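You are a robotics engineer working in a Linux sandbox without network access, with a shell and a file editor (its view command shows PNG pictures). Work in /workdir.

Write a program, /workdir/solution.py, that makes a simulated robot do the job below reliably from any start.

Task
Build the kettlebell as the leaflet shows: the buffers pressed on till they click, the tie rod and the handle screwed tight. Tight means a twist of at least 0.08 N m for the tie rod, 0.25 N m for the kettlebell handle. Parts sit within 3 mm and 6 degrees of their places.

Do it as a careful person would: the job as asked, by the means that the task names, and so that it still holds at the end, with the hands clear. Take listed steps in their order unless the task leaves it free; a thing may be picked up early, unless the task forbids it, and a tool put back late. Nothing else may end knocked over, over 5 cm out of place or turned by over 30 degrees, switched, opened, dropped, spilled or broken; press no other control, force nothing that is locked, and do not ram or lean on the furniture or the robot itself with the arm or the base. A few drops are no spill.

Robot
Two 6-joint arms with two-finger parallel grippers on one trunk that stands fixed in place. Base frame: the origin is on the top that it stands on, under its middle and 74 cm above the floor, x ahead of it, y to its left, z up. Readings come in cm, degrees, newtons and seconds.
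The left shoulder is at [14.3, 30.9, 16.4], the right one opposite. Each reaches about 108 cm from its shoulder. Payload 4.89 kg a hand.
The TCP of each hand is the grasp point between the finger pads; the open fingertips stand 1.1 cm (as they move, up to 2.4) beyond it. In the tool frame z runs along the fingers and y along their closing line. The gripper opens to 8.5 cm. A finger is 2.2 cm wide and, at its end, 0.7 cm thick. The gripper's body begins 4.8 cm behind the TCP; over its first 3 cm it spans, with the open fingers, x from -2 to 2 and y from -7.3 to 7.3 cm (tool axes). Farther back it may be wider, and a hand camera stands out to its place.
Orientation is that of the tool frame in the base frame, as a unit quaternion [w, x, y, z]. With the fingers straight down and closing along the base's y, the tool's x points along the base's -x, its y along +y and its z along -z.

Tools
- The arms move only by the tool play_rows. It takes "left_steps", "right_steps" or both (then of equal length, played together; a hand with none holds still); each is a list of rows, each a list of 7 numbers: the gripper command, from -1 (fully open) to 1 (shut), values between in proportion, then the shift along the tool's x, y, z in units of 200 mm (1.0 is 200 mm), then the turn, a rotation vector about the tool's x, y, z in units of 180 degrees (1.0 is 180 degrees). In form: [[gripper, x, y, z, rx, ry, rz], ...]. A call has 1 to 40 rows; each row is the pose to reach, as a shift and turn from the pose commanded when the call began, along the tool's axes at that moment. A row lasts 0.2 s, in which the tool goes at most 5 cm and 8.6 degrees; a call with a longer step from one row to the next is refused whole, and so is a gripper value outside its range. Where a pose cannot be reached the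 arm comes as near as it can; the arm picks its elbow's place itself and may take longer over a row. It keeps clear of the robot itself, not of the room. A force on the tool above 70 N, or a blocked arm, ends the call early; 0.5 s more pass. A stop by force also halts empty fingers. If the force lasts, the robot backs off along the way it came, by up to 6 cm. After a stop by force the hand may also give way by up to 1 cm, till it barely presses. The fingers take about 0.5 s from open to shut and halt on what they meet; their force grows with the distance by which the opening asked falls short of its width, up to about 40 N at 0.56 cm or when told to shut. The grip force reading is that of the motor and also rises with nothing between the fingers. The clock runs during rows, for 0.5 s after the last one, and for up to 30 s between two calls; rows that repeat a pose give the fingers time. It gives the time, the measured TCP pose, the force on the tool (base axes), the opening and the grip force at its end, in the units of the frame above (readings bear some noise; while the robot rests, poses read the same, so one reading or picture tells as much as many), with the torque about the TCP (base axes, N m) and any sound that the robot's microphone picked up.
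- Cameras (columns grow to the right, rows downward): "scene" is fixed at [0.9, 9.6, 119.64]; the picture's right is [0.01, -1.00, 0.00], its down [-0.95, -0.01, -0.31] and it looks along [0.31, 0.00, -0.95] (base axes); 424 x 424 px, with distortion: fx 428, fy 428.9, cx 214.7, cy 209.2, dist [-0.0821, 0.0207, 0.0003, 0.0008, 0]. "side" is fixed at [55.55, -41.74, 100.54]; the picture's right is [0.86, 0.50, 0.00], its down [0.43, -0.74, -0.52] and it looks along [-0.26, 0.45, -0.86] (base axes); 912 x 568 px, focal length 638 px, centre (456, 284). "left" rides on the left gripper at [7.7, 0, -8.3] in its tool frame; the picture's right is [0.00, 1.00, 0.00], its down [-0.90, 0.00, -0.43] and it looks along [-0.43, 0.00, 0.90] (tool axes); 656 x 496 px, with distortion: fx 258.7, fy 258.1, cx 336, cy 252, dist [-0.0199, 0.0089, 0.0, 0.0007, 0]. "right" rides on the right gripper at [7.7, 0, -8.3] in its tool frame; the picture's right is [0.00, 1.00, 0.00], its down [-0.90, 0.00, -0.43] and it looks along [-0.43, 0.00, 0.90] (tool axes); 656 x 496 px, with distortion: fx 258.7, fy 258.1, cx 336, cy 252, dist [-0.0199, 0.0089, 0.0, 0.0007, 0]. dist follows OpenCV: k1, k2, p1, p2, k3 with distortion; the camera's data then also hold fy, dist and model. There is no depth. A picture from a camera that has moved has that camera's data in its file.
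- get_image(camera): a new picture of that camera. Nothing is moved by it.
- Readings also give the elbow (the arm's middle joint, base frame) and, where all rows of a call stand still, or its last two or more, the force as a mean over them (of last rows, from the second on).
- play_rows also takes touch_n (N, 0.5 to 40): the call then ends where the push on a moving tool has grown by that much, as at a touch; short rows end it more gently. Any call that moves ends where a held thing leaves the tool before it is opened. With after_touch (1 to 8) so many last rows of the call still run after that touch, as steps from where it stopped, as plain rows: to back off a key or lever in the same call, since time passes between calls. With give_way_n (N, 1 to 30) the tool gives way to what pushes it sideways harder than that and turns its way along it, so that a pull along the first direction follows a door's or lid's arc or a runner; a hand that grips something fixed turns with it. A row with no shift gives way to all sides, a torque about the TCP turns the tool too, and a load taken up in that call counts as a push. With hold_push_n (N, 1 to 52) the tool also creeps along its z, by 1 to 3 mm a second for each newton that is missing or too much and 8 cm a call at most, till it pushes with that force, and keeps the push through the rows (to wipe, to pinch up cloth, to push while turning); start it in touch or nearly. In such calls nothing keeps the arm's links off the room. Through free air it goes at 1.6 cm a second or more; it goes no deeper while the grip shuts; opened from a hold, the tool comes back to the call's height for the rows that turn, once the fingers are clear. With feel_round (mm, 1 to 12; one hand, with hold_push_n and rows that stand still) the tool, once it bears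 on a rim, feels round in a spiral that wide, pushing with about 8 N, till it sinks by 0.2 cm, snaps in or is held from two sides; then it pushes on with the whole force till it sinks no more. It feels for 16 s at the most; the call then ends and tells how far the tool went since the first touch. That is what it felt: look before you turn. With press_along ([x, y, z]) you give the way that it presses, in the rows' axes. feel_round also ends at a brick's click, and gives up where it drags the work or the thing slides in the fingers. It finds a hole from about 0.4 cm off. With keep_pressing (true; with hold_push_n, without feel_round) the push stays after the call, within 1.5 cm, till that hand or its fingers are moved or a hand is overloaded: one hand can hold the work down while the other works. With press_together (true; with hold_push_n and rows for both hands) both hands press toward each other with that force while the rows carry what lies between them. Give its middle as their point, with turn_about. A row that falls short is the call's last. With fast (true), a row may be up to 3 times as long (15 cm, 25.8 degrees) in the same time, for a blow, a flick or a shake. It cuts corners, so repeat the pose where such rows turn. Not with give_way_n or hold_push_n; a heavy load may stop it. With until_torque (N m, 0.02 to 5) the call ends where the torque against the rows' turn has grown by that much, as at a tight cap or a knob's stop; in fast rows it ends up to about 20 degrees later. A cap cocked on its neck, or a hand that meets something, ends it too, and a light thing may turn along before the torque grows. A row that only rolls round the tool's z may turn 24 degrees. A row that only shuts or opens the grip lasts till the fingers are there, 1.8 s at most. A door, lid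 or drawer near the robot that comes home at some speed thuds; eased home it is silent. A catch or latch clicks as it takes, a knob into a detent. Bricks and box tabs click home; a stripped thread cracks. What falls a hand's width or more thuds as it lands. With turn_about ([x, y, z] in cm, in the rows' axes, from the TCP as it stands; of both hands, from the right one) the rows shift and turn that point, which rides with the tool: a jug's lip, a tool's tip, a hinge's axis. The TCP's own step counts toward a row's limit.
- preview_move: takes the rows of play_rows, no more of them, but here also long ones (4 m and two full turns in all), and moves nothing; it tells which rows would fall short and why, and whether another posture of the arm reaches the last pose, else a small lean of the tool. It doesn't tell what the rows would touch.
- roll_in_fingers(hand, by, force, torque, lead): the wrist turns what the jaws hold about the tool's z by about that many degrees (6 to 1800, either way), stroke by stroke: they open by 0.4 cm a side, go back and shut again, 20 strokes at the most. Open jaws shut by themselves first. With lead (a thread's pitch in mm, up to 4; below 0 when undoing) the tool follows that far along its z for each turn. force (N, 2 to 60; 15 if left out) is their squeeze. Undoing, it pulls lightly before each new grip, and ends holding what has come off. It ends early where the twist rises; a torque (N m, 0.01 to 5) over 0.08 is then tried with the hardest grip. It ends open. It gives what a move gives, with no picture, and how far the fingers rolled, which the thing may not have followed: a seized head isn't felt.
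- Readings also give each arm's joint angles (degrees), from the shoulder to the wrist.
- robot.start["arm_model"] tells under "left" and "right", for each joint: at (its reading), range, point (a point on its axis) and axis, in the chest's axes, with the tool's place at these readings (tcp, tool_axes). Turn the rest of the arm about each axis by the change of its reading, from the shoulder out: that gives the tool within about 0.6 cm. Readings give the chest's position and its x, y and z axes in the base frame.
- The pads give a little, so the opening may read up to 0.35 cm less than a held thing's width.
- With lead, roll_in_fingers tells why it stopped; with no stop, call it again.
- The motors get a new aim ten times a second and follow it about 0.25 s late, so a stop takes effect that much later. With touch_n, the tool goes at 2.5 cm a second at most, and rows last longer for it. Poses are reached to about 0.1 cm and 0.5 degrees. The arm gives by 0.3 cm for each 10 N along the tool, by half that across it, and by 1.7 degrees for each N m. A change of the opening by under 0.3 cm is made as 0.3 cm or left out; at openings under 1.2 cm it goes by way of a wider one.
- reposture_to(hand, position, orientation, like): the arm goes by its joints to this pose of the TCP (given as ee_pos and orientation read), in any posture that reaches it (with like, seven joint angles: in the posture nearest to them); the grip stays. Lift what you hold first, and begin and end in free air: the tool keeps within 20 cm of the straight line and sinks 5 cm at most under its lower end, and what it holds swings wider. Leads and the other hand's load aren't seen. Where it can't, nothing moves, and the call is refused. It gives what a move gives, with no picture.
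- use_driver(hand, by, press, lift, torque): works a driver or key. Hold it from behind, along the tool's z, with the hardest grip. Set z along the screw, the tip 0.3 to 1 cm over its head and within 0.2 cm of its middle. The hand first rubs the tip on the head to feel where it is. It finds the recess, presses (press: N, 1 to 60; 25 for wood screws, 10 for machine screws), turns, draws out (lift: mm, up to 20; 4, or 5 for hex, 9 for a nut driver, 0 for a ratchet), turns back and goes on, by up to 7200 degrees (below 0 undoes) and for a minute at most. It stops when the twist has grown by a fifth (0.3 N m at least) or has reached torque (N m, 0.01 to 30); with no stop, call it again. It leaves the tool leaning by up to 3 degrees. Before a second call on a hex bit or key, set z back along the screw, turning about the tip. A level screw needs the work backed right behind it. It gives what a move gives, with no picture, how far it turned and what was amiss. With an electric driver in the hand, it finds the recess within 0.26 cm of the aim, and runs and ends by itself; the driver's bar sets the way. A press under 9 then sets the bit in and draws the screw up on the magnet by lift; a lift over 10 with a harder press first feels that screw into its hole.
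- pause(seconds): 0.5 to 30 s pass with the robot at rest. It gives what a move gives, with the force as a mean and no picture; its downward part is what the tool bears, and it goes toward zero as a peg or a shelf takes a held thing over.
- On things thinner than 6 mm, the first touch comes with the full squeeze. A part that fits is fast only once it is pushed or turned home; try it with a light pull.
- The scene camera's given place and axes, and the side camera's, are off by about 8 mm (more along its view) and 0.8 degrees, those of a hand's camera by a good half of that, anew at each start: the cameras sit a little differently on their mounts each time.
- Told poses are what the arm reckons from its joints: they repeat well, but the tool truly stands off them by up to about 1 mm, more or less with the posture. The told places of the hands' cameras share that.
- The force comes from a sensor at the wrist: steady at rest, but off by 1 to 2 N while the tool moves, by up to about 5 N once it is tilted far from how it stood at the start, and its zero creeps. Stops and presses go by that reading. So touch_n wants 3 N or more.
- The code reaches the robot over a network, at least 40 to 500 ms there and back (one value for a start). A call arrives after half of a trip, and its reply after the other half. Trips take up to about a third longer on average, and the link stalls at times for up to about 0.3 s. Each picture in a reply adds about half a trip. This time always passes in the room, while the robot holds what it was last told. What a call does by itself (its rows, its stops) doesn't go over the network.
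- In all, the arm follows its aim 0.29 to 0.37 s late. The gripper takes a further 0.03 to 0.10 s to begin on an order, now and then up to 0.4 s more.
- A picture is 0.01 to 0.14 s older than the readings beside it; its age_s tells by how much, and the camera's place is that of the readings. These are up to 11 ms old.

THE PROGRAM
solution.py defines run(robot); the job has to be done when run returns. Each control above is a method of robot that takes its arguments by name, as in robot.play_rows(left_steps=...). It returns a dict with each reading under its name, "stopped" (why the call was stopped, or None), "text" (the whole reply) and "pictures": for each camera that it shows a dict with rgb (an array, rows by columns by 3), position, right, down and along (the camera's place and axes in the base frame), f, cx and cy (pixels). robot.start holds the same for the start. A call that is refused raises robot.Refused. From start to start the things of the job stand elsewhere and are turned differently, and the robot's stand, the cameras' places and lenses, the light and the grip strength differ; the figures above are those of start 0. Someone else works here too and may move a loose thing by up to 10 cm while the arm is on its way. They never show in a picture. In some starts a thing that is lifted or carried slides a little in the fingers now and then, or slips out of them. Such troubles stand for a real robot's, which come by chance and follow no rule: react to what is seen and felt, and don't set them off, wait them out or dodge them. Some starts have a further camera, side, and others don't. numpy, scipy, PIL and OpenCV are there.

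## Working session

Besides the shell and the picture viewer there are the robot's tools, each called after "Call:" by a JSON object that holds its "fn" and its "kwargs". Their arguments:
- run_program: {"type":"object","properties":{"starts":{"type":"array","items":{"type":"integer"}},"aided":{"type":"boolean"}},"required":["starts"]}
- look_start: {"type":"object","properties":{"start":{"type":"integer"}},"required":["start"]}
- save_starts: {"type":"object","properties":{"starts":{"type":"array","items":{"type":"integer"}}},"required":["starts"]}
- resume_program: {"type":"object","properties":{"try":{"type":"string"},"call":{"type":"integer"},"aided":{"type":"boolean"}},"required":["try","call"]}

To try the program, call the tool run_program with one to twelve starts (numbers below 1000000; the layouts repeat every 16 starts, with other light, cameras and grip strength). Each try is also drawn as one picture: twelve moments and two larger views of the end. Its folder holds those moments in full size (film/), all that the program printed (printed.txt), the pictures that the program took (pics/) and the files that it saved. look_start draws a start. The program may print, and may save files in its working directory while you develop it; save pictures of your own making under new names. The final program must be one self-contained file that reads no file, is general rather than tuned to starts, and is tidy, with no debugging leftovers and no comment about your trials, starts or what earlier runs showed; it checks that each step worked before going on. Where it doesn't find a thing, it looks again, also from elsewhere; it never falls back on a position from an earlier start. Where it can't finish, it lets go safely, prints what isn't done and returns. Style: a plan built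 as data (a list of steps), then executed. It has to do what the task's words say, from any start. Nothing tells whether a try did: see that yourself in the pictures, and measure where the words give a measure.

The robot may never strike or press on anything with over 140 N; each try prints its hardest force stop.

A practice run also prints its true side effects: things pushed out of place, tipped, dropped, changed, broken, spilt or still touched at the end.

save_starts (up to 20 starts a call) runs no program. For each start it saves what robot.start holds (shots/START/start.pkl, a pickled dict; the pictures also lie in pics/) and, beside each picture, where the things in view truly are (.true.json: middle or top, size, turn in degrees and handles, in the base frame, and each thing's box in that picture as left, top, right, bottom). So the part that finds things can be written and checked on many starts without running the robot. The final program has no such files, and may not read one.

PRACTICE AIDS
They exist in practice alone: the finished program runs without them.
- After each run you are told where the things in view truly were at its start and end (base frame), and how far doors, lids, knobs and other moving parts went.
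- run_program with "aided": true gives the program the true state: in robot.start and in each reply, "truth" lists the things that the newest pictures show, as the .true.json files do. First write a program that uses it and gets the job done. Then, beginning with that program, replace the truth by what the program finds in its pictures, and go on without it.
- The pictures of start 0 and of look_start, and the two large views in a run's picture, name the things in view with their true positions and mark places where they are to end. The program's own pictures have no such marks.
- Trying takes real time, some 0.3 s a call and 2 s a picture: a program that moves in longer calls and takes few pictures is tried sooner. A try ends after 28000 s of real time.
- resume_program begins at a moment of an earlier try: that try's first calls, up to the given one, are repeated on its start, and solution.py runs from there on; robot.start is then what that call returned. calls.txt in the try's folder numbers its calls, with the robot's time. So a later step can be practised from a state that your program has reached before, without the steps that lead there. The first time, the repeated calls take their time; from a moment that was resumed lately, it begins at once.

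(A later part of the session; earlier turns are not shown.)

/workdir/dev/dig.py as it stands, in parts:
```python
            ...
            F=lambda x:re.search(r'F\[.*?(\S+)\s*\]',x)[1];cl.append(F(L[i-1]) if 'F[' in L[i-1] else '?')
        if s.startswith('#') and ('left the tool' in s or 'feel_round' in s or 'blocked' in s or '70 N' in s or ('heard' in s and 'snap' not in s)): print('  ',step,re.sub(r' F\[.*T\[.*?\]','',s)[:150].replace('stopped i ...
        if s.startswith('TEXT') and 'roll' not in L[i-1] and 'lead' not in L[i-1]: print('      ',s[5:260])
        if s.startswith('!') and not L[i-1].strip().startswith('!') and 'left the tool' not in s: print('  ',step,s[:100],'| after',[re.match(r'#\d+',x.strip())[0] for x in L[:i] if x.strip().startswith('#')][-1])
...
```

View /workdir/runs/026_start23/film.png

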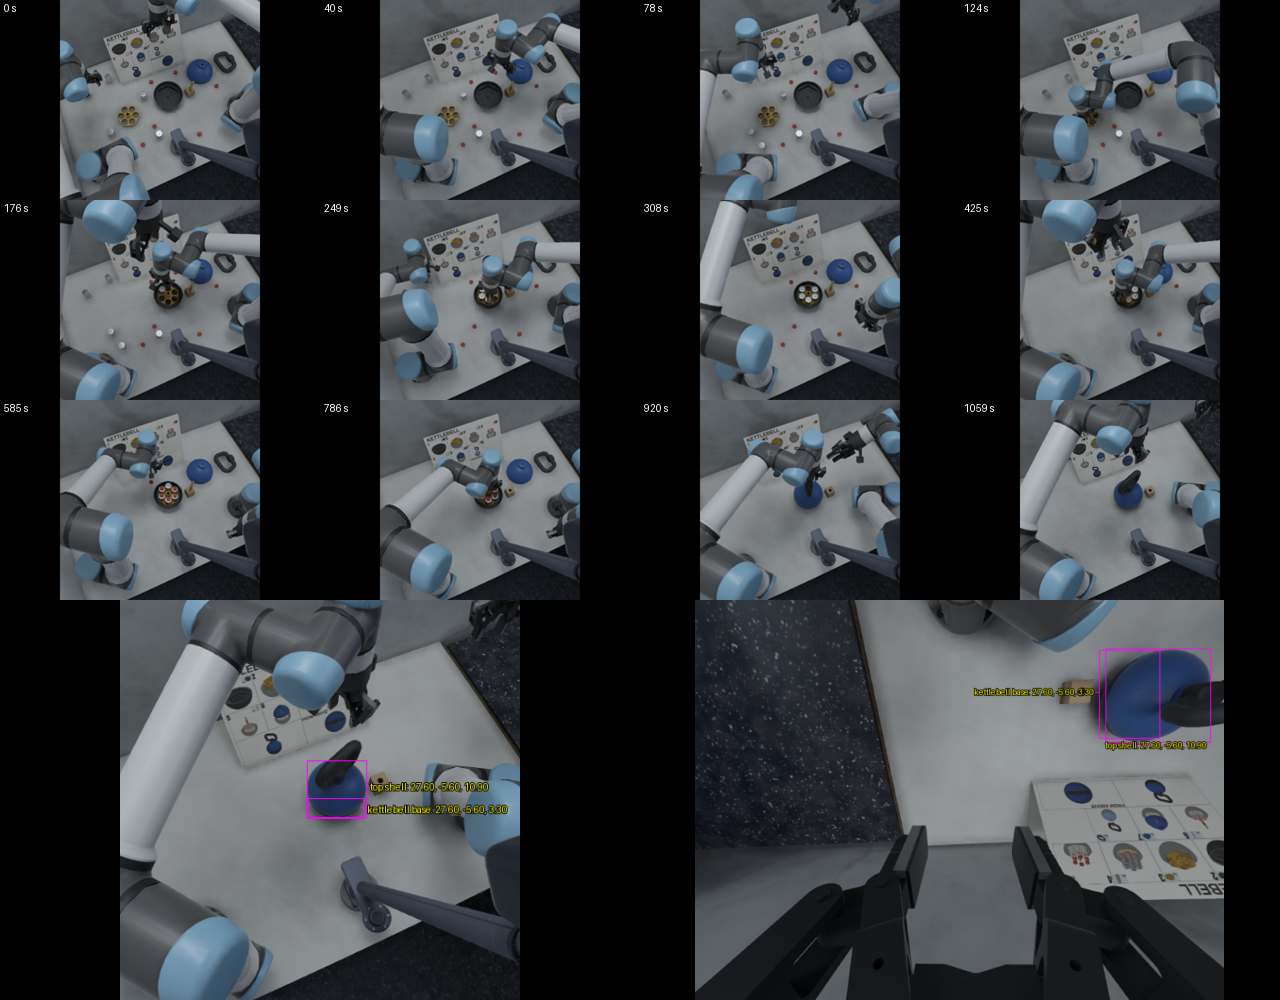

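```bash
cd /workdir && sed -i "s/('left the tool' in s or 'feel_round' in s or/('left the tool' in s or ('feel_round' in s and 'buffer' not in step) or/; s/if s.startswith('TEXT') and 'roll'/if s.startswith('TEXT') and 'buffer' not in step and 'roll'/" dev/dig.py && python3 dev/dig.py 026 | cut -c1-170; grep -E "search weight|aloft weight|> take|> survey|> look_round|=====" runs/026_start17/log.txt | sed -n '/insert_weight/,/press_buffer/p' | cut -c1-200 | head -70
```

```text
## 026_start17
   insert_weight (4) #171 t290 L 11r  [34.43 43.89 20.41] y-22.5 l0.2 w0.0 row 4 (left hand): LEFT ['heard: thud']
   insert_weight (4) ! Setback the part slipped out of the fingers | after #171
      > look_round [34.43 43.89 20.41]
      > survey
   insert_weight (5) ! Setback no weight is in sight | after #295
      > look_round [37.96  4.1   0.  ]
      > survey
   insert_weight (5) ! Setback no weight is in sight | after #402
      > look_round [37.94  4.06  0.  ]
      > survey
   insert_weight (5) #492 t1344 L 7r  [51.54 41.27 11.42] y30.3 l29.7 w0.0 row 5 (left hand): LEFT
   insert_weight (5) ! Setback the part slipped out of the fingers | after #492
      > look_round [51.54 41.27 11.42]
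   press_buffer (1) #581 t1492 L 2r  [36.94  8.13 12.06] y15.4 l3.5 w2.36  ['heard: pop']
   press_buffer (3) #628 t1595 R 2r  [35.1   1.2  11.83] y-44.3 l0.5 w2.32  ['heard: pop']
   close_shell #745 t1968 R 2r {'hold_push_n': 14, 'feel_round': 4} [38.12  3.96 17.01] y-14.3 l2.9 w4.2
       right joints allow a turn about the tool's z of: [120.0, -220.0] | the right tool went since the first touch: [0.09, -0.19, -0.03]
   heights 0.00 0.10 0.03 -0.04 -0.01 0.22 0.01 0.16 0.11 0.16 0.15 0.10 0.08 -0.14 0.34 | before click 16.3 23.1 ? 24.8 16.8 22.4 | noway 83 | survey calls 58
## 026_start18
   press_buffer (4) #395 t732 L 2r  [ 34.63 -11.19  11.86] y-3.1 l0.4 w2.32  ['heard: pop']
   insert_rod #470 t892 L 2r {'hold_push_n': 9, 'feel_round': 4} [34.47 -6.95 15.32] y-3.0 l1.3 w1.47 row 2 (left hand): it sank and bears again, or is h
       left joints allow a turn about the tool's z of: [210.0, -130.0] | the left tool went since the first touch: [-0.06, -0.13, -4.71] | stopped in row 2 (left hand): i
   heights 0.01 0.04 0.06 0.07 0.06 0.09 0.01 0.17 0.19 0.17 0.05 0.15 0.23 -0.23 0.07 | before click 25.9 ? 24.8 26.1 29.8 ? | noway 3 | survey calls 57
## 026_start21
   press_buffer (3) ! Setback the fingers missed the buffer | after #292
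      > look_round [15.67 26.28  0.59]
   heights 0.01 0.09 0.05 0.07 0.03 -0.00 0.08 0.14 0.04 0.14 0.19 0.14 0.18 -0.18 0.09 | before click 16.5 ? ? ? ? ? | noway 23 | survey calls 57
## 026_start22
   heights 0.02 0.07 -0.00 -0.02 0.01 -0.09 -0.03 0.12 0.36 0.17 0.16 0.33 0.02 -0.17 0.17 | before click 21.7 14.2 ? ? 16.1 ? | noway 3 | survey calls 58
## 026_start23
   insert_rod #368 t655 L 2r {'hold_push_n': 9, 'feel_round': 4} [27.67 -5.72 15.27] y-114.6 l0.3 w1.44 row 2 (left hand): it sank and bears again, or is
       left joints allow a turn about the tool's z of: [110.0, -230.0] | the left tool went since the first touch: [-0.02, 0.1, -1.88] | stopped in row 2 (left hand): it 
   heights 0.00 -0.08 0.07 0.05 0.08 0.05 0.05 0.17 0.10 0.04 0.19 0.10 0.13 -0.15 0.07 | before click ? ? 0.9 ? ? ? | noway 38 | survey calls 57
## 026_start24
   heights 0.01 0.07 0.10 0.05 0.10 0.12 0.09 0.20 0.08 0.20 0.20 0.22 0.27 -0.18 0.16 | before click ? ? 22.8 22.7 ? ? | noway 0 | survey calls 57
## 026_start25
   insert_carrier ! Setback the fingers missed the carrier | after #67
      > look_round [39.05 20.37  2.5 ]
   heights 0.03 -0.02 0.04 0.09 0.07 0.11 0.05 0.17 0.15 0.41 0.11 0.11 0.15 -0.16 0.08 | before click ? 18.5 8.7 ? ? 24.6 | noway 9 | survey calls 57
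## 026_start30
   insert_carrier #73 t137 R 2r {'hold_push_n': 10, 'feel_round': 4} [37.3  -3.18  8.33] y-3.4 l0.4 w2.48 row 2 (right hand): it sank and bears again, or is 
       right joints allow a turn about the tool's z of: [130.0, -210.0] | the right tool went since the first touch: [0.07, -0.04, -1.93] | stopped in row 2 (right hand):
   insert_weight (1) #106 t189 L 16r  [40.92  8.41 23.17] y-12.0 l0.4 w0.0 row 12 (left hand): the held thing left the tool; the comma ['heard: thud']
   insert_weight (1) ! Setback the part slipped out of the fingers | after #106
      > look_round [40.92  8.41 23.17]
   insert_weight (5) ! Setback the weight is the other way round | after #233
   insert_weight (5) ! Setback the weight is the other way round | after #237
   heights -0.01 0.06 0.09 0.11 -0.01 0.13 0.06 0.14 0.14 0.14 0.18 0.18 0.14 -0.19 0.05 | before click 24.4 ? 23. 22.6 ? ? | noway 3 | survey calls 54
===== insert_weight (0,) call 77
  > take left weight<[49.46 40.35  0.  ] yaw 0.0 lean 0.0> rank 0 False
===== insert_weight (1,) call 97
  > take left weight<[26.7  20.55  0.  ] yaw 0.0 lean 0.0> rank 0 False
===== insert_weight (2,) call 117
  > take left weight<[43.68 47.78  0.  ] yaw 0.0 lean 0.0> rank 0 False
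===== insert_weight (3,) call 137
  > take right weight<[12.17  9.01  0.  ] yaw 0.0 lean 0.0> rank 0 False
===== insert_weight (4,) call 160
  > take left weight<[31.03 47.03  0.  ] yaw 0.0 lean 0.0> rank 0 False
  > look_round [34.43 43.89 20.41]
      search weight [38.4 56.3]0.70 [32.9 50.4]0.28 [30.4 50. ]0.27 [29.  37.3]0.23 [30.3 52.5]0.25 [30.5 55. ]0.45
      search weight [32.9 50.4]0.28 [30.4 50. ]0.27 [29.  37.3]0.23 [30.5 55. ]0.45 [51.  19.2]0.26 [24.  65.1]0.23 [ 9.7 25.7]0.27 [52.2 26.5]0.26
      aloft weight [38.9  0.1  7.5]l1:0.47 [36.7  3.6  5.8]l5:0.42 [41.9  3.1  7.7]l0:0.44 [35.8  1.4  7.9]l1:0.37
      aloft weight [37.3  0.4  5.9]l38:0.47 [39.8  5.9  5.7]l24:0.58 [42.8  3.9  3. ]l26:0.51 [39.4  7.4  5.7]l24:0.52
    > survey 
        search weight [38.4 56.4]0.63 [-1.5 -3.7]0.40 [-0.7  3.4]0.40 [55.1 -4.5]0.30 [ 23.1 -31.5]0.28 [11.7 44.6]0.22 [ 25.5 -39.1]0.35
        search weight [39.  -5.7]0.30 [31.  55.1]0.34 [ 27.6 -43.3]0.33 [43.2 -3.1]0.37 [42.5 12.7]0.28
        search weight [31.3 -9.5]0.46 [ 24.5 -28.1]0.26 [32.   1.4]0.37 [32.2 -4.1]0.45 [39.5 -5.3]0.36 [30.5  2.2]0.31
        search weight [11.9 39.9]0.29 [ 5.1 35.6]0.31 [31.  49.5]0.35 [10.8 46.2]0.35 [30.8 55.1]0.46 [-0.3 36.9]0.22 [ 3.3 50.4]0.24 [ 9.4 49.4]0.29 [ 5.6 50.7]0.23
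        search weight [31.8 49.5]0.39 [30.  32.5]0.26 [34.3 55.8]0.23 [38.4 55.1]0.37 [30.9 54.4]0.30 [31.  55.3]0.36 [40.2 61.2]0.38 [48.3 61.4]0.30 [53.8 61.7]0.38
        search weight [  3.  -36.5]0.30 [ 12.3 -39.1]0.35 [ 22.2 -32.5]0.25 [ 11.6 -36.4]0.35 [ 22.6 -37.7]0.31 [  9.3 -34. ]0.32 [ 13.5 -35.3]0.22 [ 28.6 -23.3]0.21
        search weight [-0.9  3.3]0.48 [ 9.4 16.1]0.27 [17.1 -1. ]0.23 [1.9 3.3]0.35 [1.  5.6]0.26
        search weight [ 34.2 -38.5]0.28 [ 33.2 -41.9]0.33 [ 31.  -37.9]0.38 [ 36.  -44.5]0.36 [ 47.7 -26.5]0.24 [ 28.4 -41.1]0.32 [ 29.2 -46.4]0.38 [ 36.  -46.3]0.34
        search weight [53.9  3.9]0.20 [52.5 19.2]0.25 [56.4 -0.4]0.26 [51.6 24.6]0.23 [51.9 13.7]0.22
      aloft weight [28.8 35.5  1. ]l2:0.30 [37.5 55.   8.6]l3:0.37 [32.9 49.8  5.7]l3:0.34 [32.8 50.3  3.6]l2:0.40
      aloft weight [31.3 51.7  1.5]l89:0.49 [31.7 51.1  4.8]l87:0.41 [31.6 51.1  5.4]l92:0.40 [31.3 51.   8.3]l86:0.27 [31.1 51.2  3.2]l62:0.44 [31.2 51.9  2.5]l59:0.38 [31.3 51.8  2.2]l63:0.46 [31.1 
  > take left weight<[38.44 56.4   0.  ] yaw 0.0 lean 0.0> rank 0 False
===== insert_weight (5,) call 295
  > look_round [37.96  4.1   0.  ]
      search weight [30.9 -7.4]0.25 [51.6 13.7]0.22
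      search weight [30.9 -7.4]0.25 [ 12.3 -14.1]0.29 [ 28.3 -14.8]0.23 [61.2  0.8]0.26 [52.7 12.7]0.20
      aloft weight [35.2  5.1  8.5]l3:0.30 [40.4  6.2  7.9]l1:0.37 [39.   0.1 12.1]l1:0.37 [41.9  3.1  7.4]l2:0.45
      aloft weight [36.1  1.4  5.9]l18:0.54 [39.9  6.   5.7]l23:0.55 [38.1 -0.8  5.7]l22:0.64 [40.5  1.6  5.9]l34:0.47
    > survey 
        search weight [-0.9 -3.3]0.44 [55.2 -4.5]0.30 [-0.6  3.4]0.40 [32.5 49.7]0.22 [11.3 44.9]0.28
        search weight [ 30.5 -45.3]0.33 [ 27.2 -42.8]0.31 [39.  -5.7]0.32 [42.5 10.9]0.29 [31.9 -2.1]0.43
        search weight [31.  -9.7]0.41 [28.5 -2.7]0.25 [18. -3.]0.22 [32.5 -3.3]0.46 [30.8  2.6]0.45 [38.5 -5.2]0.36 [42.5 -4. ]0.28
        search weight [10.6 21.4]0.22 [ 5.2 36.2]0.27 [12. 40.]0.24 [11.3 46.1]0.38 [31.  49.3]0.39 [29.7 55.2]0.43 [-0.9 37.3]0.23 [ 3.8 50.4]0.21 [ 7.7 49.7]0.25 [14.3 44.9]0.31
        search weight [31.6 49. ]0.29 [30.9 54.6]0.34 [32.6 44.7]0.25 [27.1 51.9]0.23 [29.8 54.9]0.24 [28.4 61.1]0.26 [53.5 61.7]0.38 [48.3 60.8]0.32 [51.  61.4]0.32
        search weight [ 11.7 -38.5]0.29 [  3.3 -36.2]0.32 [ 19.5 -36.4]0.26 [ 23.1 -36.5]0.31 [ 10.2 -32.7]0.29 [ 25.1 -34.4]0.22
        search weight [-0.8  3.4]0.42 [ 9.5 16.2]0.23 [17.1 -0.9]0.22 [-0.6  6. ]0.20 [5.7 5.6]0.24
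        search weight [ 32.  -37.9]0.36 [ 33.  -41.5]0.28 [ 36.3 -44.4]0.28 [ 32.1 -31. ]0.25 [ 47.4 -27. ]0.23 [ 29.9 -40.7]0.31 [ 28.1 -45.4]0.38 [ 27.9 -45.5]0.35 [ 29.9 -45.8]0.31
        search weight [55.9 15.6]0.28 [53.9  4. ]0.22 [56.5 -0.5]0.26 [51.9 -1.6]0.21 [51.5 24.6]0.23 [40.3 12.7]0.26 [52.  12.9]0.20
      aloft weight [39.1  0.2 12.2]l1:0.38 [35.2  5.   8.3]l5:0.38 [36.5  7.1  8.1]l4:0.32 [41.9  3.1  7.1]l1:0.40
      aloft weight [36.3  2.5  5.8]l30:0.54 [40.9  1.6  5.6]l37:0.55 [36.8  1.3  6.3]l28:0.44 [38.  -0.8  5.6]l22:0.62
  > look_round [37.94  4.06  0.  ]
      search weight [31.  -6.8]0.30 [ 25.5 -10.1]0.21 [51.7 13.5]0.21 [ 32.4 -12.4]0.23
      search weight [ 12.5 -13.3]0.21 [31.  -6.8]0.30 [ 27.8 -14.8]0.36 [61.2  0.7]0.26 [51.7 12.8]0.29 [ 32.4 -12.4]0.23
      aloft weight [40.3  6.2  8.6]l2:0.47 [41.9  3.1  7. ]l1:0.41 [39.1  0.2 12.2]l1:0.38 [35.1  5.   8.1]l5:0.34
      aloft weight [36.3  2.4  5.5]l29:0.53 [34.1  3.6  5.7]l26:0.57 [41.5  5.4  5.8]l28:0.52 [39.6  7.5  5.7]l22:0.52
    > survey 
        search weight [-1.4 -3. ]0.49 [-0.5  3.4]0.40 [11.8 44.7]0.24 [55. -4.]0.34
        search weight [ 29.  -45.5]0.33 [39.5 -4.6]0.37 [ 28.2 -43.2]0.35 [31. 55.]0.31 [ 11.4 -50.6]0.40
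        search weight [31.1 -9.5]0.42 [ 24.6 -28.1]0.24 [27.6  1.7]0.21 [18.2 -2.7]0.20 [28.2 -1.6]0.21 [32.6 -3.9]0.39 [39.6 -4.8]0.34 [30.8  2.5]0.37 [38.4 -4.8]0.39
        search weight [10.7 21.5]0.25 [12.  40.1]0.23 [ 3.9 36.3]0.35 [ 8.3 36.6]0.26 [12.  46.1]0.24 [31.  55.3]0.55 [ 2.6 51. ]0.32 [ 8.5 50.3]0.23 [ 4.7 51.8]0.22
  > take right weight<[31.67 48.43  1.69] yaw 5.8 lean 90.0> rank 120 False
  > take left weight<[43.02 36.28  1.69] yaw -60.0 lean 90.0> rank 60 False
  > look_round [51.54 41.27 11.42]
      search weight [49.4 40.7]0.26 [44.3 37.1]0.69 [52.1 27.5]0.24 [62.6 29.1]0.28 [59.1 26.9]0.24
  > take left weight<[44.28 37.08  1.69] yaw 119.6 lean 90.0> rank 60 False
  > take left weight<[46. 38.  0.] yaw 150.2 lean 0.0> rank 0 False
===== press_buffer (0,) call 537
```

```bash
cd /workdir && ls && wc -l src/*.py && cat mk.sh && cat src/p4.py
```

```text
dev
mk.sh
pics
runs
shots
solution.py
src
start0
  264 src/p1.py
  498 src/p2.py
  283 src/p3.py
  873 src/p4.py
 1918 total
#!/bin/bash
cd /workdir
cat src/p1.py src/p2.py src/p3.py src/p4.py "$@" > solution.py
python3 -c "import ast;ast.parse(open('solution.py').read())"


# ---------------------------------------------------------------- the job

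@dataclass(frozen=True)
class Manner:
    """How a kind of part is handled; heights are those of the fingertips on the upright part."""
    count: int
    tip: float       # the height at which it is held
    width: float     # between the fingers
    play: float      # they open by this much more to take it,
    release: float   # and by this much more to leave it in the assembly
    seat: float      # the height of its foot in the assembly
    entry: float     # from this far over its seat on, it may touch
    hover: float     # it is held this far over its seat, and this far aside, to look at the seat
    aside: float
    across: tuple = ()   # the heights at which it is taken across when it lies
    faces: tuple = ()    # the heights of pairs of faces by which it can be taken when it lies


MANNERS = {
    SHELL: Manner(1, 8.7, 4.39, 2.0, 1.6, 5.9, 3.6, 13.8, 9),
    CARRIER: Manner(1, 3.3, 2.6, 2.4, 1.4, 2.4, 2.2, 9.0, 8),
    HANDLE: Manner(1, 8.2, 2.55, 2.2, 2.4, 15.75, 1.5, 4.0, 0, faces=((-0.05, 3.0), (8.47, 11.03))),
    ROD: Manner(1, 11.0, 1.47, 2.5, 1.0, 2.1, 6.0, 11.0, 8, across=(10.5,)),
    BUFFER: Manner(6, 0.27, 2.3, 2.2, 1.1, 9.3, 0.7, 5.5, 0, across=(0.7,), faces=((0, 1.14),)),
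    WEIGHT: Manner(6, 5.4, 3.38, 2.2, 0.6, 2.4, 8.0, 10.6, 2, across=(4.8, 5.9, 1.0), faces=((0, 7.42),)),
}
TOPS = {CARRIER: joined(TUBE_TOP, *(moved(HOLE, seat) for seat in SEATS)), WEIGHT: WEIGHT_TOP,
        BUFFER: BUFFER_TOP, ROD: joined(ROD_TIP, barrel(0.75, 9, 12.3, 8)), SHELL: SHELL.outline}
TABLE = np.array([[-6, -60], [62, 68]])
CARRY_HEIGHT, BAR_OPENING = 11.0, 5.0
BLOCK = beads(*(((x, y, 1), (x, y, 4.2), 1.1) for x in (-1.3, 0, 1.3) for y in (-1.3, 0, 1.3)))
PITCH, LEAST_TURN, ROD_TWIST, HANDLE_TWIST = 0.15, 600, 0.14, 0.42

SURVEY = {"right": ((36, -8, 0), (36, -38, 0), (28, -22, 90), (18, -14, 0), (15, -4, -90), (18, 16, 60),
                    (28, 22, 120)),
          "left": ((36, 40, 0), (34, 38, 70), (32, 24, -90), (22, -4, 20), (32, 32, 140))}
SECOND_LOOKS = ((34, -14), (16, 36), (42, 46), (14, -28), (10, 12), (44, -42), (44, 14))
GAUGING = ((120, 4, 21), (60, 6, 30), (0, 3, 21), (-60, 9, 24), (-100, 4, 21), (-30, -4, 28))


def lowest_corner(R, width):
    """The height of the fingertips' lowest corner over the TCP."""
    return min((R @ [x, 0, fingertip(width)])[2] for x in (-1.1, 1.1))


def pinch(width, yaw, tilt=0):
    """A tool pose whose pads are on the z axis and reach down to the origin."""
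    R = downward(0 * Z, yaw, tilt).R
    pad = R @ [-0.5 * np.clip(tilt / 30, -1, 1), 0, fingertip(width) - 0.7]
    return Pose((-pad[0], -pad[1], -lowest_corner(R, width)), R)


def top_grip(kind, yaw, tilt=0):
    """The tool's pose on an upright part, in the part's frame."""
    return pinch(MANNERS[kind].width, yaw, tilt).raised(MANNERS[kind].tip)


@dataclass
class Grip:
    """The tool's pose in a loose part's frame; the straighter it is, the lower its rank."""
    thing: Thing
    pose: Pose
    width: float
    rank: int

    @property
    def tool(self):
        return self.thing.pose @ self.pose

    def opening(self, snug):
        return min(self.width + MANNERS[self.thing.kind].play / (1 + snug), FULL_OPENING)


def grips_on(thing):
    kind, axis, tilts = thing.kind, thing.pose.R[:, 2], range(-45, 46, 15)
    manner = MANNERS[kind]
    if abs(axis[2]) > 0.7:
        footing = Pose() if axis[2] > 0 else kind.flip
        yaws = range(0, 360, 180 if kind is HANDLE else 15)
        poses = (footing @ top_grip(kind, yaw, tilt) for yaw in yaws for tilt in tilts)
        return [Grip(thing, pose, manner.width, round(180 - pose.lean)) for pose in poses]
    side, grips = unit(np.cross(Z, axis)), []
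    holds = [(z, manner.width, 0) for z in manner.across]
    holds += [(np.mean(faces), np.ptp(faces), 90) for faces in manner.faces]
    for (z, width, yaw), half, tilt in itertools.product(holds, (0, 180), tilts):
        frame = Pose(thing.pose @ (z * Z), np.transpose([axis, side, np.cross(axis, side)]))
        reach = min(1.4, frame.p[2] - 0.3)
        pose = thing.pose.inverse() @ frame @ pinch(width, yaw + half, tilt).raised(-reach)
        rank = 150 + 10 * z + abs(tilt) if yaw else 180 - pose.lean + 100 * (z != manner.across[0])
        grips.append(Grip(thing, pose, width, round(rank)))
    return grips


def ready(thing):
    """Whether a held part can go on to the assembly as it is held."""
    tool = thing.pose.inverse()
    if thing.kind is HANDLE:
        return tool.lean > 150 or tool.p[2] < 5
    return 180 - tool.lean < (65 if thing.kind is ROD else 8)


def approach(pose, rise=CARRY_HEIGHT):
    """Tool poses on the way along its own axis, from this much higher to the pose."""
    way = unit(pose.R[:, 2] - Z * max(0, pose.R[2, 2] + 0.7) * 2)
    return [pose.shifted(share * way * rise / way[2]) for share in (1, 0.6, 0.3, 0)]


def gaze(point, yaw, tilt, roll, distance):
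    """A tool pose from which the camera has a point in the clear part of its picture."""
    R = downward(point, yaw, tilt).R @ about(2, roll)
    return Pose(point - R @ [7.7 - 0.14 * distance, 0, distance - 8.3], R)


class Job:
    def __init__(self, robot):
        self.robot, self.arms = robot, Arms(robot)
        self.mover = Mover(self.arms, self.obstacles)
        self.mounts, self.gauged = {}, set()
        self.base = self.block = None
        self.loose, self.held, self.built = [], {}, []
        self.phantoms = []   # places where things were not as they had seemed
        self.misses = []     # tool poses at which a grip failed
        self.caution = 0.08  # how much surer a lying weight has to be than other finds
        self.screwed = {ROD: 0, HANDLE: 0}   # how far they have been turned

    # ------------------------------------------------------------ what is known

    def count(self, kind):
        return sum(part.kind is kind for part in self.built)

    def filled(self, kind, seat):
        return any(part.kind is kind and length((part.pose.p - seat)[:2]) < 1 for part in self.built)

    def over_base(self, thing):
        return length((thing.middle - self.base.p)[:2]) < BASE.radius

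    def missing(self, kind):
        known = (*self.loose, *self.held.values(), *self.built)
        return MANNERS[kind].count - sum(thing.kind is kind for thing in known)

    def lost(self):
        return [kind for kind in MANNERS if self.missing(kind)]

    def obstacles(self, ignore=()):
        groups = [thing.balls for thing in self.loose if thing not in ignore]
        if self.base and BASE not in ignore:
            groups += [placed(balls, self.base) for balls in (BASE.body, *(part.balls for part in self.built))]
        if self.block and ROD not in ignore:
            groups.append(placed(BLOCK, self.block))
        return np.vstack([NO_BALLS, *groups])

    def assembly(self):
        """The base with what has been built into it, as a kind of its own."""
        if self.count(SHELL):
            lift = MANNERS[SHELL].seat * Z
            return replace(SHELL, core=SHELL.core + lift, outline=moved(SHELL.outline, lift))
        if not self.count(CARRIER):
            return BASE
        tops = [moved(top, seat + MANNERS[kind].seat * Z) for seat in SEATS
                for kind, top in [(BUFFER, BUFFER_TOP) if self.filled(BUFFER, seat) else
                                  (WEIGHT, WEIGHT_TOP) if self.filled(WEIGHT, seat) else (CARRIER, HOLE)]]
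        return replace(BASE, rests=((Pose(), 360),), core=girdle(7.3, 6, 0, 8)[:, :3],
                       outline=joined(BOWL, moved(TUBE_TOP, MANNERS[CARRIER].seat * Z), *tops))

    def on_assembly(self, view):
        """A view without what the assembly's own weights, the held part and loose parts hide."""
        weights = [placed(part.balls[:-1], self.base) for part in self.built if part.kind is WEIGHT]
        load = placed(self.mover.load[view.hand], view.tools[view.hand])
        return view.behind(np.vstack([load, self.obstacles([BASE]), *weights]))

    def hold(self, hand, thing):
        self.held[hand], self.mover.load[hand] = thing, thing.balls

    def unhold(self, hand):
        self.mover.load[hand] = NO_BALLS
        return self.held.pop(hand)

    def tool_for(self, hand, pose):
        """The tool's pose that gives the held part this pose."""
        return pose @ self.held[hand].pose.inverse()

    def height(self, hand, seat):
        """How far the held part stands over its seat."""
        return (self.arms.pose(hand) @ self.held[hand].pose).p[2] - seat.p[2]

    # ------------------------------------------------------------ looking

    def look(self, hand):
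        arms, picture = self.arms, self.robot.get_image(camera=hand)["pictures"][hand]
        tools = {each: arms.pose(each) for each in HANDS}
        axes = Rotation.from_matrix(np.transpose([picture[axis] for axis in ("right", "down", "along")]))
        self.mounts.setdefault(hand, tools[hand].inverse() @ Pose(picture["position"], axes.as_matrix()))
        robot = [self.mover.balls(each, arms.joints(each), max(arms.opening(each), 0.1))[0] for each in HANDS]
        return View(picture, hand, tools, self.mounts).behind(np.vstack([MAST, *robot]))

    def looks(self, hand, poses):
        """Pictures from those of the poses that the hand can get to."""
        return [self.look(hand) for pose in poses if self.mover.enter([Way(hand, [pose], 0, None)])]

    def looks_at(self, point, height=28):
        """Pictures of a place from up to three sides."""
        views = []
        for side in (-120, 0, 120):
            way = self.mover.enter(
                self.mover.way(hand, [downward((*(point[:2] + shift * heading(yaw)[:2]), height), yaw)],
                               cost=abs(shift) / 3)
                for hand in HANDS if hand not in self.held
                for yaw in range(side - 40, side + 41, 20) for shift in (2, -8, -16))
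            if way:
                views.append(self.look(way.hand))
        return views

    def find_base(self, views, low=TABLE[0], high=TABLE[1]):
        found = search(views, self.assembly(), low, high, 3)
        pose, sure = max(found, key=lambda each: each[1], default=(None, 0))
        if sure < 0.3:
            return False
        self.base = pose
        return True

    def gauge(self, hand):
        """Finds out how a camera truly sits, from pictures of the base."""
        side = 1 if hand == "right" else -1
        for _ in range(3):
            views = self.looks(hand, [downward(self.base.p + ahead * heading(side * yaw) + z * Z, side * yaw)
                                      for yaw, ahead, z in GAUGING])
            if len(views) >= 4:
                mount, base, counts = calibrated(views, self.mounts[hand], BASE.outline, self.base)
                if np.all(counts[:, 1] > 0.65 * counts[:, 0]):
                    self.mounts[hand], self.base = mount, base
                    self.gauged.add(hand)
                    return
            self.find_base(self.looks_at(self.base.p, 36))
        raise Setback(f"the {hand} camera could not be gauged")

    def has_room(self, thing):
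        """Whether a thing that was seen can truly be there."""
        cores, aloft = thing.balls * [1, 1, 1, 0], thing.middle[2] > 4
        solids = np.vstack([self.obstacles([BASE, ROD] if thing.kind is ROD else [BASE]),
                            *self.mover.fixed.values()])
        assembly = self.obstacles([ROD, *self.loose]) * [1, 1, 1, 0.5 if aloft else 1]
        return (ball_gaps(cores[None], np.vstack([solids, assembly]))[0] > 0
                and self.mover.room.gaps(cores[None]).min() > 0 and (aloft or not self.over_base(thing)))

    def accept(self, views, kind, found, least):
        """Takes the surest of these finds for the missing parts of a kind."""
        def doubt(pose):
            failures = sum(length(pose @ kind.middle - place) < 1.5 for place in self.phantoms)
            return 0.1 * failures + self.caution * (kind.shines(pose) and pose.p[2] < 2)

        scored = [(sure - doubt(pose), pose) for pose, sure in found]
        for pose in leading((each for each in scored if each[0] > least), None):
            if self.missing(kind) and self.has_room(Thing(kind, pose)):
                self.loose.append(Thing(kind, right_way_round(views, kind, pose)))
                if kind is ROD and pose.lean < 10 and pose.p[2] < 1:
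                    self.block = pose

    def scan(self, views, low=TABLE[0], high=TABLE[1], rests=slice(None)):
        """Finds missing parts on the table, between two corners."""
        for kind in self.lost():
            clear = [view.behind(self.obstacles([ROD])) for view in views]
            self.accept(clear, kind, search(clear, kind, low, high, 2 * self.missing(kind) + 3, rests), 0.41)

    def claim_seats(self, views):
        """Counts a missing part as built in where it has fallen right into its seat."""
        kind = next((kind for kind in TOPS if self.count(kind) < MANNERS[kind].count), BUFFER)
        for place in () if kind is BUFFER else SEATS if kind is WEIGHT else [0 * Z]:
            seat = Pose(place + MANNERS[kind].seat * Z)
            if self.missing(kind) and not self.filled(kind, place):
                if fit(views, TOPS[kind], self.base @ seat, (0.1, 0.1, 0, 0, 0, 0), (2, 1.5))[1] > 0.5:
                    self.built.append(Thing(kind, seat))

    def scan_aloft(self, views, low, high):
        """Finds missing parts that have fallen on the assembly or on other things."""
        clear = [view.behind(self.obstacles([ROD]) * [1, 1, 1, 0.8]) for view in views]
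        self.claim_seats(views)
        for pitches, kind in itertools.product(((0,), (90, 60, 30)), self.lost()):
            if self.missing(kind):
                self.accept(clear, kind, search_aloft(clear, kind, low, high, pitches, self.has_room), 0.57)

    def survey(self):
        """Looks over the whole table, from more and more places while parts are missing."""
        views, self.loose, self.mover.floor = [], [], Mover.HIGH_FLOOR
        for hand in ("right", "left"):
            if hand not in self.held:
                self.arms.jaws(hand, FULL_OPENING)
                views += self.looks(hand, [downward((x, y, 36), yaw) for x, y, yaw in SURVEY[hand]])
            if hand not in self.gauged:
                if not self.base and not self.find_base(views):
                    raise Setback("the base was not seen")
                self.gauge(hand)
            corner = bench_corner(views)
            if corner is not None:
                self.mover.room = Room(corner, 0)
        self.find_base(views, self.base.p[:2] - 13, self.base.p[:2] + 13)
< truncated lines 316-579 >
...seat of the {kind.name} is out of reach")
        view = self.look(hand)
        self.refind_base(self.on_assembly(view))
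        base = self.base
        if mark:
            pose, sure = fit([self.on_assembly(view)], mark, base, (0.1, 0.1, 0, 0, 0, 0), (3, 2, 1.5))
            base = pose if sure > 0.3 and pose.gap(base)[0] < 0.3 else base
        self.measure_grip(hand, [view])
        seat = base @ upright(foot, way.purpose)
        self.arms.move(hand, self.tool_for(hand, seat.raised(manner.hover)))
        return hand, seat

    def feel_round(self, hand, force):
        down = (-Z @ self.arms.aim[hand].R).tolist()
        self.arms.play(hand, [self.arms.aim[hand]] * 2, hold_push_n=force, feel_round=4, press_along=down)

    def lower(self, hand, seat, force, tolerance):
        """Lowers the held part till it rests on its seat, feeling round where it catches."""
        arms, kind = self.arms, self.held[hand].kind
        entry = seat.raised(MANNERS[kind].entry + 0.6)
        arms.move(hand, self.tool_for(hand, entry), step=2, touch_n=8)
        for _ in range(3):
            self.measure_grip(hand, [self.look(hand)])
            arms.move(hand, self.tool_for(hand, entry))
            touched = arms.line(hand, self.tool_for(hand, seat.raised(-0.8)), step=0.4, touch_n=force, free=False)
            if touched and self.height(hand, seat) > tolerance:
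                self.feel_round(hand, force + 4)
            if touched and abs(self.height(hand, seat)) <= tolerance:
                return
            arms.move(hand, self.tool_for(hand, entry), step=2)
        raise Setback(f"the {kind.name} does not go into its seat")

    def let_go(self, hand, foot, yaw=0):
        """Leaves the held part in the assembly."""
        kind = self.held[hand].kind
        self.arms.jaws(hand, MANNERS[kind].width + MANNERS[kind].release)
        self.unhold(hand)
        self.built.append(Thing(kind, upright(foot, yaw)))

    def insert(self, kind, foot, yaws, force, tolerance, mark=None):
        if not self.filled(kind, foot):
            hand, seat = self.bring(kind, foot, yaws, mark)
            self.lower(hand, seat, force, tolerance)
            self.let_go(hand, foot)
            self.arms.move(hand, approach(self.arms.aim[hand], 7)[0], step=2.5)

    def insert_carrier(self):
        self.insert(CARRIER, MANNERS[CARRIER].seat * Z, range(0, 360, 60), 6, 0.35)

    def insert_weight(self, k):
        lift = MANNERS[WEIGHT].seat * Z
        holes = joined(*(moved(HOLE, seat) for seat in SEATS if not self.filled(WEIGHT, seat)), TUBE_TOP)
        self.insert(WEIGHT, SEATS[k] + lift, (60 * k, 60 * k + 180), 6, 0.45, moved(holes, lift))

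    def insert_rod(self):
        tube = moved(TUBE_TOP, MANNERS[CARRIER].seat * Z)
        self.insert(ROD, MANNERS[ROD].seat * Z, range(0, 360, 30), 5, 0.5, tube)

    def close_shell(self):
        self.insert(SHELL, MANNERS[SHELL].seat * Z, range(0, 360, 30), 10, 0.35)

    def press(self, hand, most):
        """Pushes down harder and harder, till a click or up to this force."""
        arms = self.arms
        start, resting = arms.aim[hand], arms.force(hand)[2]
        for depth in np.arange(0.7, 3.6, 0.3):
            if arms.clicks or arms.force(hand)[2] - resting > most:
                break
            arms.line(hand, start.raised(-depth), step=0.3, free=False)
        arms.line(hand, start, free=False)

    def press_buffer(self, k):
        arms, foot = self.arms, SEATS[k] + MANNERS[BUFFER].seat * Z
        pin = moved(WEIGHT_TOP, SEATS[k] + MANNERS[WEIGHT].seat * Z)
        hand, seat = self.bring(BUFFER, foot, (60 * k, 60 * k + 180), pin)
        arms.clicks = 0
        self.lower(hand, seat, 4, 0.42)
        self.press(hand, 28)
        self.let_go(hand, foot)
        arms.rise(hand, 7)
        if not arms.clicks:
            arms.jaws(hand, 0)
            top = downward(seat.p + (1.2 + fingertip(0)) * Z, arms.pose(hand).yaw - 180)
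            arms.move(hand, top.raised(1.5))
            arms.line(hand, top.raised(-0.5), step=0.2, touch_n=4, free=False)
            self.press(hand, 54)
            arms.rise(hand, 7)
        if not arms.clicks:
            raise Stuck("a buffer did not click")

    def screw_rod(self):
        arms, rod = self.arms, self.built[-1]
        opening = MANNERS[ROD].width + MANNERS[ROD].play

        def way_to(hand, yaw):
            tool = self.base @ rod.pose @ top_grip(ROD, yaw)
            way = self.mover.way(hand, [tool.raised(7), tool], opening, [BASE])
            return way and replace(way, merit=way.merit - abs(joints_for(hand, tool)[5]) / 60)

        way = self.mover.enter(way_to(hand, yaw) for hand in HANDS for yaw in range(0, 360, 30))
        if way is None:
            raise Stuck("the tie rod is out of reach")
        hand = way.hand
        arms.jaws(hand, opening)
        arms.move(hand, way.poses[1], step=2, touch_n=5)
        for _ in range(6):
            angle, tight = arms.roll(hand, by=1080, force=15, torque=ROD_TWIST, lead=10 * PITCH)
            self.screwed[ROD] += angle
            if tight:
                break
        arms.jaws(hand, opening)
        arms.rise(hand, 7)
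        self.check_screwed(ROD, tight)

    def check_screwed(self, kind, tight):
        if not tight:
            raise Stuck(f"the {kind.name} does not get tight")
        if self.screwed[kind] < LEAST_TURN:
            raise Stuck(f"the {kind.name} jams on its thread")

    def meeting(self, giver, x, y, z, yaw, end):
        """The giver's way to a place where the other hand can take the handle's top bar, or None."""
        mover, boss, bar = self.mover, self.held[giver].pose.inverse(), top_grip(HANDLE, end)
        offer = Pose((x, y, z), about(2, yaw + 180 * (giver == "right")) @ about(0, 45))
        ways = [mover.way(hand, approach(offer @ grip, 7), BAR_OPENING, purpose=grip)
                for hand, grip in ((giver, boss), (OTHER[giver], bar))]
        if not all(ways):
            return None
        giving, taking = (mover.balls(way.hand, joints_for(way.hand, way.poses[-1]), BAR_OPENING) for way in ways)
        if ball_gaps(giving, taking[0])[0] < 1:
            return None
        return mover.way(giver, [offer @ boss], cost=z / 10 - sum(way.merit for way in ways), purpose=ways)

    def hand_over(self, giver):
        """Passes the handle, held by its boss, to the other hand, which takes its top bar."""
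        arms, mover, taker = self.arms, self.mover, OTHER[giver]
        places = itertools.product((28, 38), range(-30, 31, 12), (14, 24), (-30, 0, 30), (0, 180))
        arms.jaws(taker, BAR_OPENING)
        for way in best_of(self.meeting(giver, *place) for place in places):
            giving, taking = way.purpose
            if mover.enter([way]) and mover.enter([taking], past=True):
                break
        else:
            raise Stuck("the hands cannot meet")
        self.measure_grip(giver, [self.look(giver), self.look(taker)])
        above, *_, at = approach(arms.pose(giver) @ self.held[giver].pose @ taking.purpose, 7)
        arms.move(taker, above)
        arms.move(taker, at, step=2, touch_n=5)
        arms.jaws(taker, 0)
        if abs(arms.opening(taker) - MANNERS[HANDLE].width) > 0.45:
            raise Setback("the fingers missed the handle's bar")
        arms.jaws(giver, BAR_OPENING)
        self.unhold(giver)
        self.hold(taker, Thing(HANDLE, taking.purpose.inverse()))
        arms.move(giver, giving.poses[0], step=2.5)
        return taker

    def watch(self, hand, point, facing):
        """Pictures of a point under the other hand, from both sides of a direction."""
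        mover, views = self.mover, []
        for side in (-1, 1):
            ways = (mover.way(hand, [gaze(point, facing + side * swing, tilt, roll, 25)])
                    for swing in (25, 45) for tilt in (-50, -40) for roll in (0, 90, 180, 270))
            if mover.enter(ways, past=True):
                views.append(self.look(hand))
        if not views:
            raise Setback("the handle cannot be watched")
        return views

    def swing(self, hand, angle, step, **options):
        """Turns the tool about the tie rod, following the thread."""
        start = Pose(self.base.p).inverse() @ self.arms.aim[hand]
        angles = np.linspace(0, angle, math.ceil(abs(angle) / step) + 1)[1:]
        poses = [upright(self.base.p + PITCH * each / 360 * Z, each) @ start for each in angles]
        return self.arms.play(hand, poses, free=False, **options)

    def begin_stroke(self, hand, grip, yaws, height):
        """Goes over the handle's seat, at one of these yaws; returns that seat and the turn that is free."""
        def stroke(yaw, angle):
            seat = upright(self.base.p + MANNERS[HANDLE].seat * Z, yaw)
            poses = [seat.raised(height), *(seat @ upright(0 * Z, share * angle) for share in (0, 0.5, 1))]
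            return self.mover.way(hand, [pose @ grip for pose in poses], BAR_OPENING, [BASE], cost=angle / 10,
                                  purpose=(seat, angle))

        way = self.mover.enter(itertools.starmap(stroke, itertools.product(yaws, (-175, -145, -100, -60))))
        if way is None:
            raise Stuck("the seat of the handle is out of reach")
        return way.purpose

    def start_handle(self):
        arms, manner = self.arms, MANNERS[HANDLE]
        hand = self.fetch(HANDLE)
        if self.held[hand].pose.lean < 150:
            hand = self.hand_over(hand)
        facing = bearing(self.base.p - SHOULDER * MIRROR[OTHER[hand]])
        yaws = facing + np.array([70, 90, 110, 250, 270, 290])
        seat, angle = self.begin_stroke(hand, self.held[hand].pose.inverse(), yaws, manner.hover)
        self.refind_base(self.on_assembly(self.look(hand)))
        seat = upright(self.base.p + manner.seat * Z, seat.yaw)
        arms.move(hand, self.tool_for(hand, seat.raised(manner.hover)))
        views = self.watch(OTHER[hand], self.base.p + 21 * Z, facing)
        seen, _ = fit(views, self.assembly().outline, self.base, (0.2, 0.2, 0.1, 0, 0, 0))
        self.measure_grip(hand, views, seen.p - self.base.p)
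        arms.move(hand, self.tool_for(hand, seat.raised(manner.entry + 0.5)))
        arms.line(hand, self.tool_for(hand, seat), step=0.25, touch_n=5, free=False)
        if self.height(hand, seat) > 0.95:
            self.feel_round(hand, 8)
        if self.height(hand, seat) > 0.95:
            arms.rise(hand, 3)
            raise Setback("the handle does not find the thread")
        self.swing(hand, angle, 6, hold_push_n=5)
        self.let_go(hand, manner.seat * Z, arms.pose(hand).yaw - self.base.yaw)
        arms.rise(hand, 7)

    def twist_handle(self, hand):
        """One stroke from above the handle; returns whether it has come tight."""
        arms, manner, handle = self.arms, MANNERS[HANDLE], self.built[-1]
        grip, yaw = top_grip(HANDLE, 0).raised(0.3), (self.base @ handle.pose).yaw
        seat, angle = self.begin_stroke(hand, grip, (yaw, yaw + 180), 7)
        arms.move(hand, seat @ grip, step=2, touch_n=8)
        resting = arms.torque(hand)[2]
        arms.jaws(hand, 0)
        if abs(arms.opening(hand) - manner.width) > 0.45:
            raise Setback("the fingers missed the handle's bar")
        if self.swing(hand, angle, 6, until_torque=0.25):
            for _ in range(12):
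                if arms.torque(hand)[2] - resting > HANDLE_TWIST:
                    break
                self.swing(hand, -3, 1.5)
        tight = arms.torque(hand)[2] - resting > HANDLE_TWIST
        self.screwed[HANDLE] += wrap((seat @ grip).yaw - arms.pose(hand).yaw - 90) + 90
        arms.jaws(hand, manner.width + manner.release)
        handle.pose = upright(handle.pose.p, arms.pose(hand).yaw - self.base.yaw)
        arms.rise(hand, 7)
        return tight

    def tighten_handle(self):
        hand = min(HANDS, key=lambda hand: length((self.arms.pose(hand).p - self.base.p)[:2]))
        self.check_screwed(HANDLE, any(self.twist_handle(hand) for _ in range(24)))

    # ------------------------------------------------------------ when things go wrong

    def back_out(self):
        """Brings the hands back into the open; returns where a part was lost, if one was."""
        arms, place = self.arms, None
        for hand in HANDS:
            if hand in self.held and arms.opening(hand) < 0.8:
                self.unhold(hand)
                place = arms.pose(hand).p
            if hand not in self.held and arms.grip[hand] == 1:
                arms.jaws(hand, min(arms.opening(hand) + 1.5, FULL_OPENING))
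            if self.mover.slack(hand, arms.joints(hand))[0, -2:].min() < 0:
                arms.line(hand, approach(arms.aim[hand], 8)[0], step=2.5)
        return place

    def recover(self, place):
        """Clears the hands and, if something is amiss at a place, looks there."""
        lost_at = self.back_out()
        place = place if lost_at is None else lost_at
        for hand, thing in list(self.held.items()):
            if thing.kind not in (ROD, HANDLE):
                self.put_down(hand)
        if place is not None:
            self.look_round(place)

    def attempt(self, action, *arguments):
        setback = None
        for _ in range(16):
            try:
                if setback:
                    self.recover(setback.place)
                return action(self, *arguments)
            except (Setback, self.robot.Refused) as caught:
                setback = caught if isinstance(caught, Setback) else Setback(caught)
                print("Trying again:", caught)
        raise Stuck(str(setback))

    def withdraw(self):
        """Puts down what is still held, and takes the hands up and away."""
        self.back_out()
        for hand in HANDS:
            if hand in self.held:
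                self.put_down(hand)
            here = self.arms.pose(hand)
            if here.p[2] < 40:
                self.mover.enter([Way(hand, [here.raised(rise)], rise, None) for rise in (12, 6)], past=True)


PLAN = [
    ("find the parts", Job.survey),
    ("put the carrier into the base", Job.insert_carrier),
    *[(f"put weight {k + 1} into the carrier", Job.insert_weight, k) for k in range(6)],
    *[(f"press buffer {k + 1} on its weight", Job.press_buffer, k) for k in range(6)],
    ("stand the tie rod in the carrier", Job.insert_rod),
    ("screw the tie rod tight", Job.screw_rod),
    ("put on the top shell", Job.close_shell),
    ("start the handle on the thread", Job.start_handle),
    ("screw the handle tight", Job.tighten_handle),
    ("take the hands clear", Job.withdraw),
]


def run(robot):
    job, steps = Job(robot), list(PLAN)
    try:
        while steps:
            job.attempt(*steps[0][1:])
            steps.pop(0)
        print("The kettlebell is built.")
    except Stuck as reason:
        print(f"Stopped: {reason}. Not done: " + "; ".join(name for name, *_ in steps))
        with contextlib.suppress(Stuck):
            job.attempt(Job.withdraw)
```

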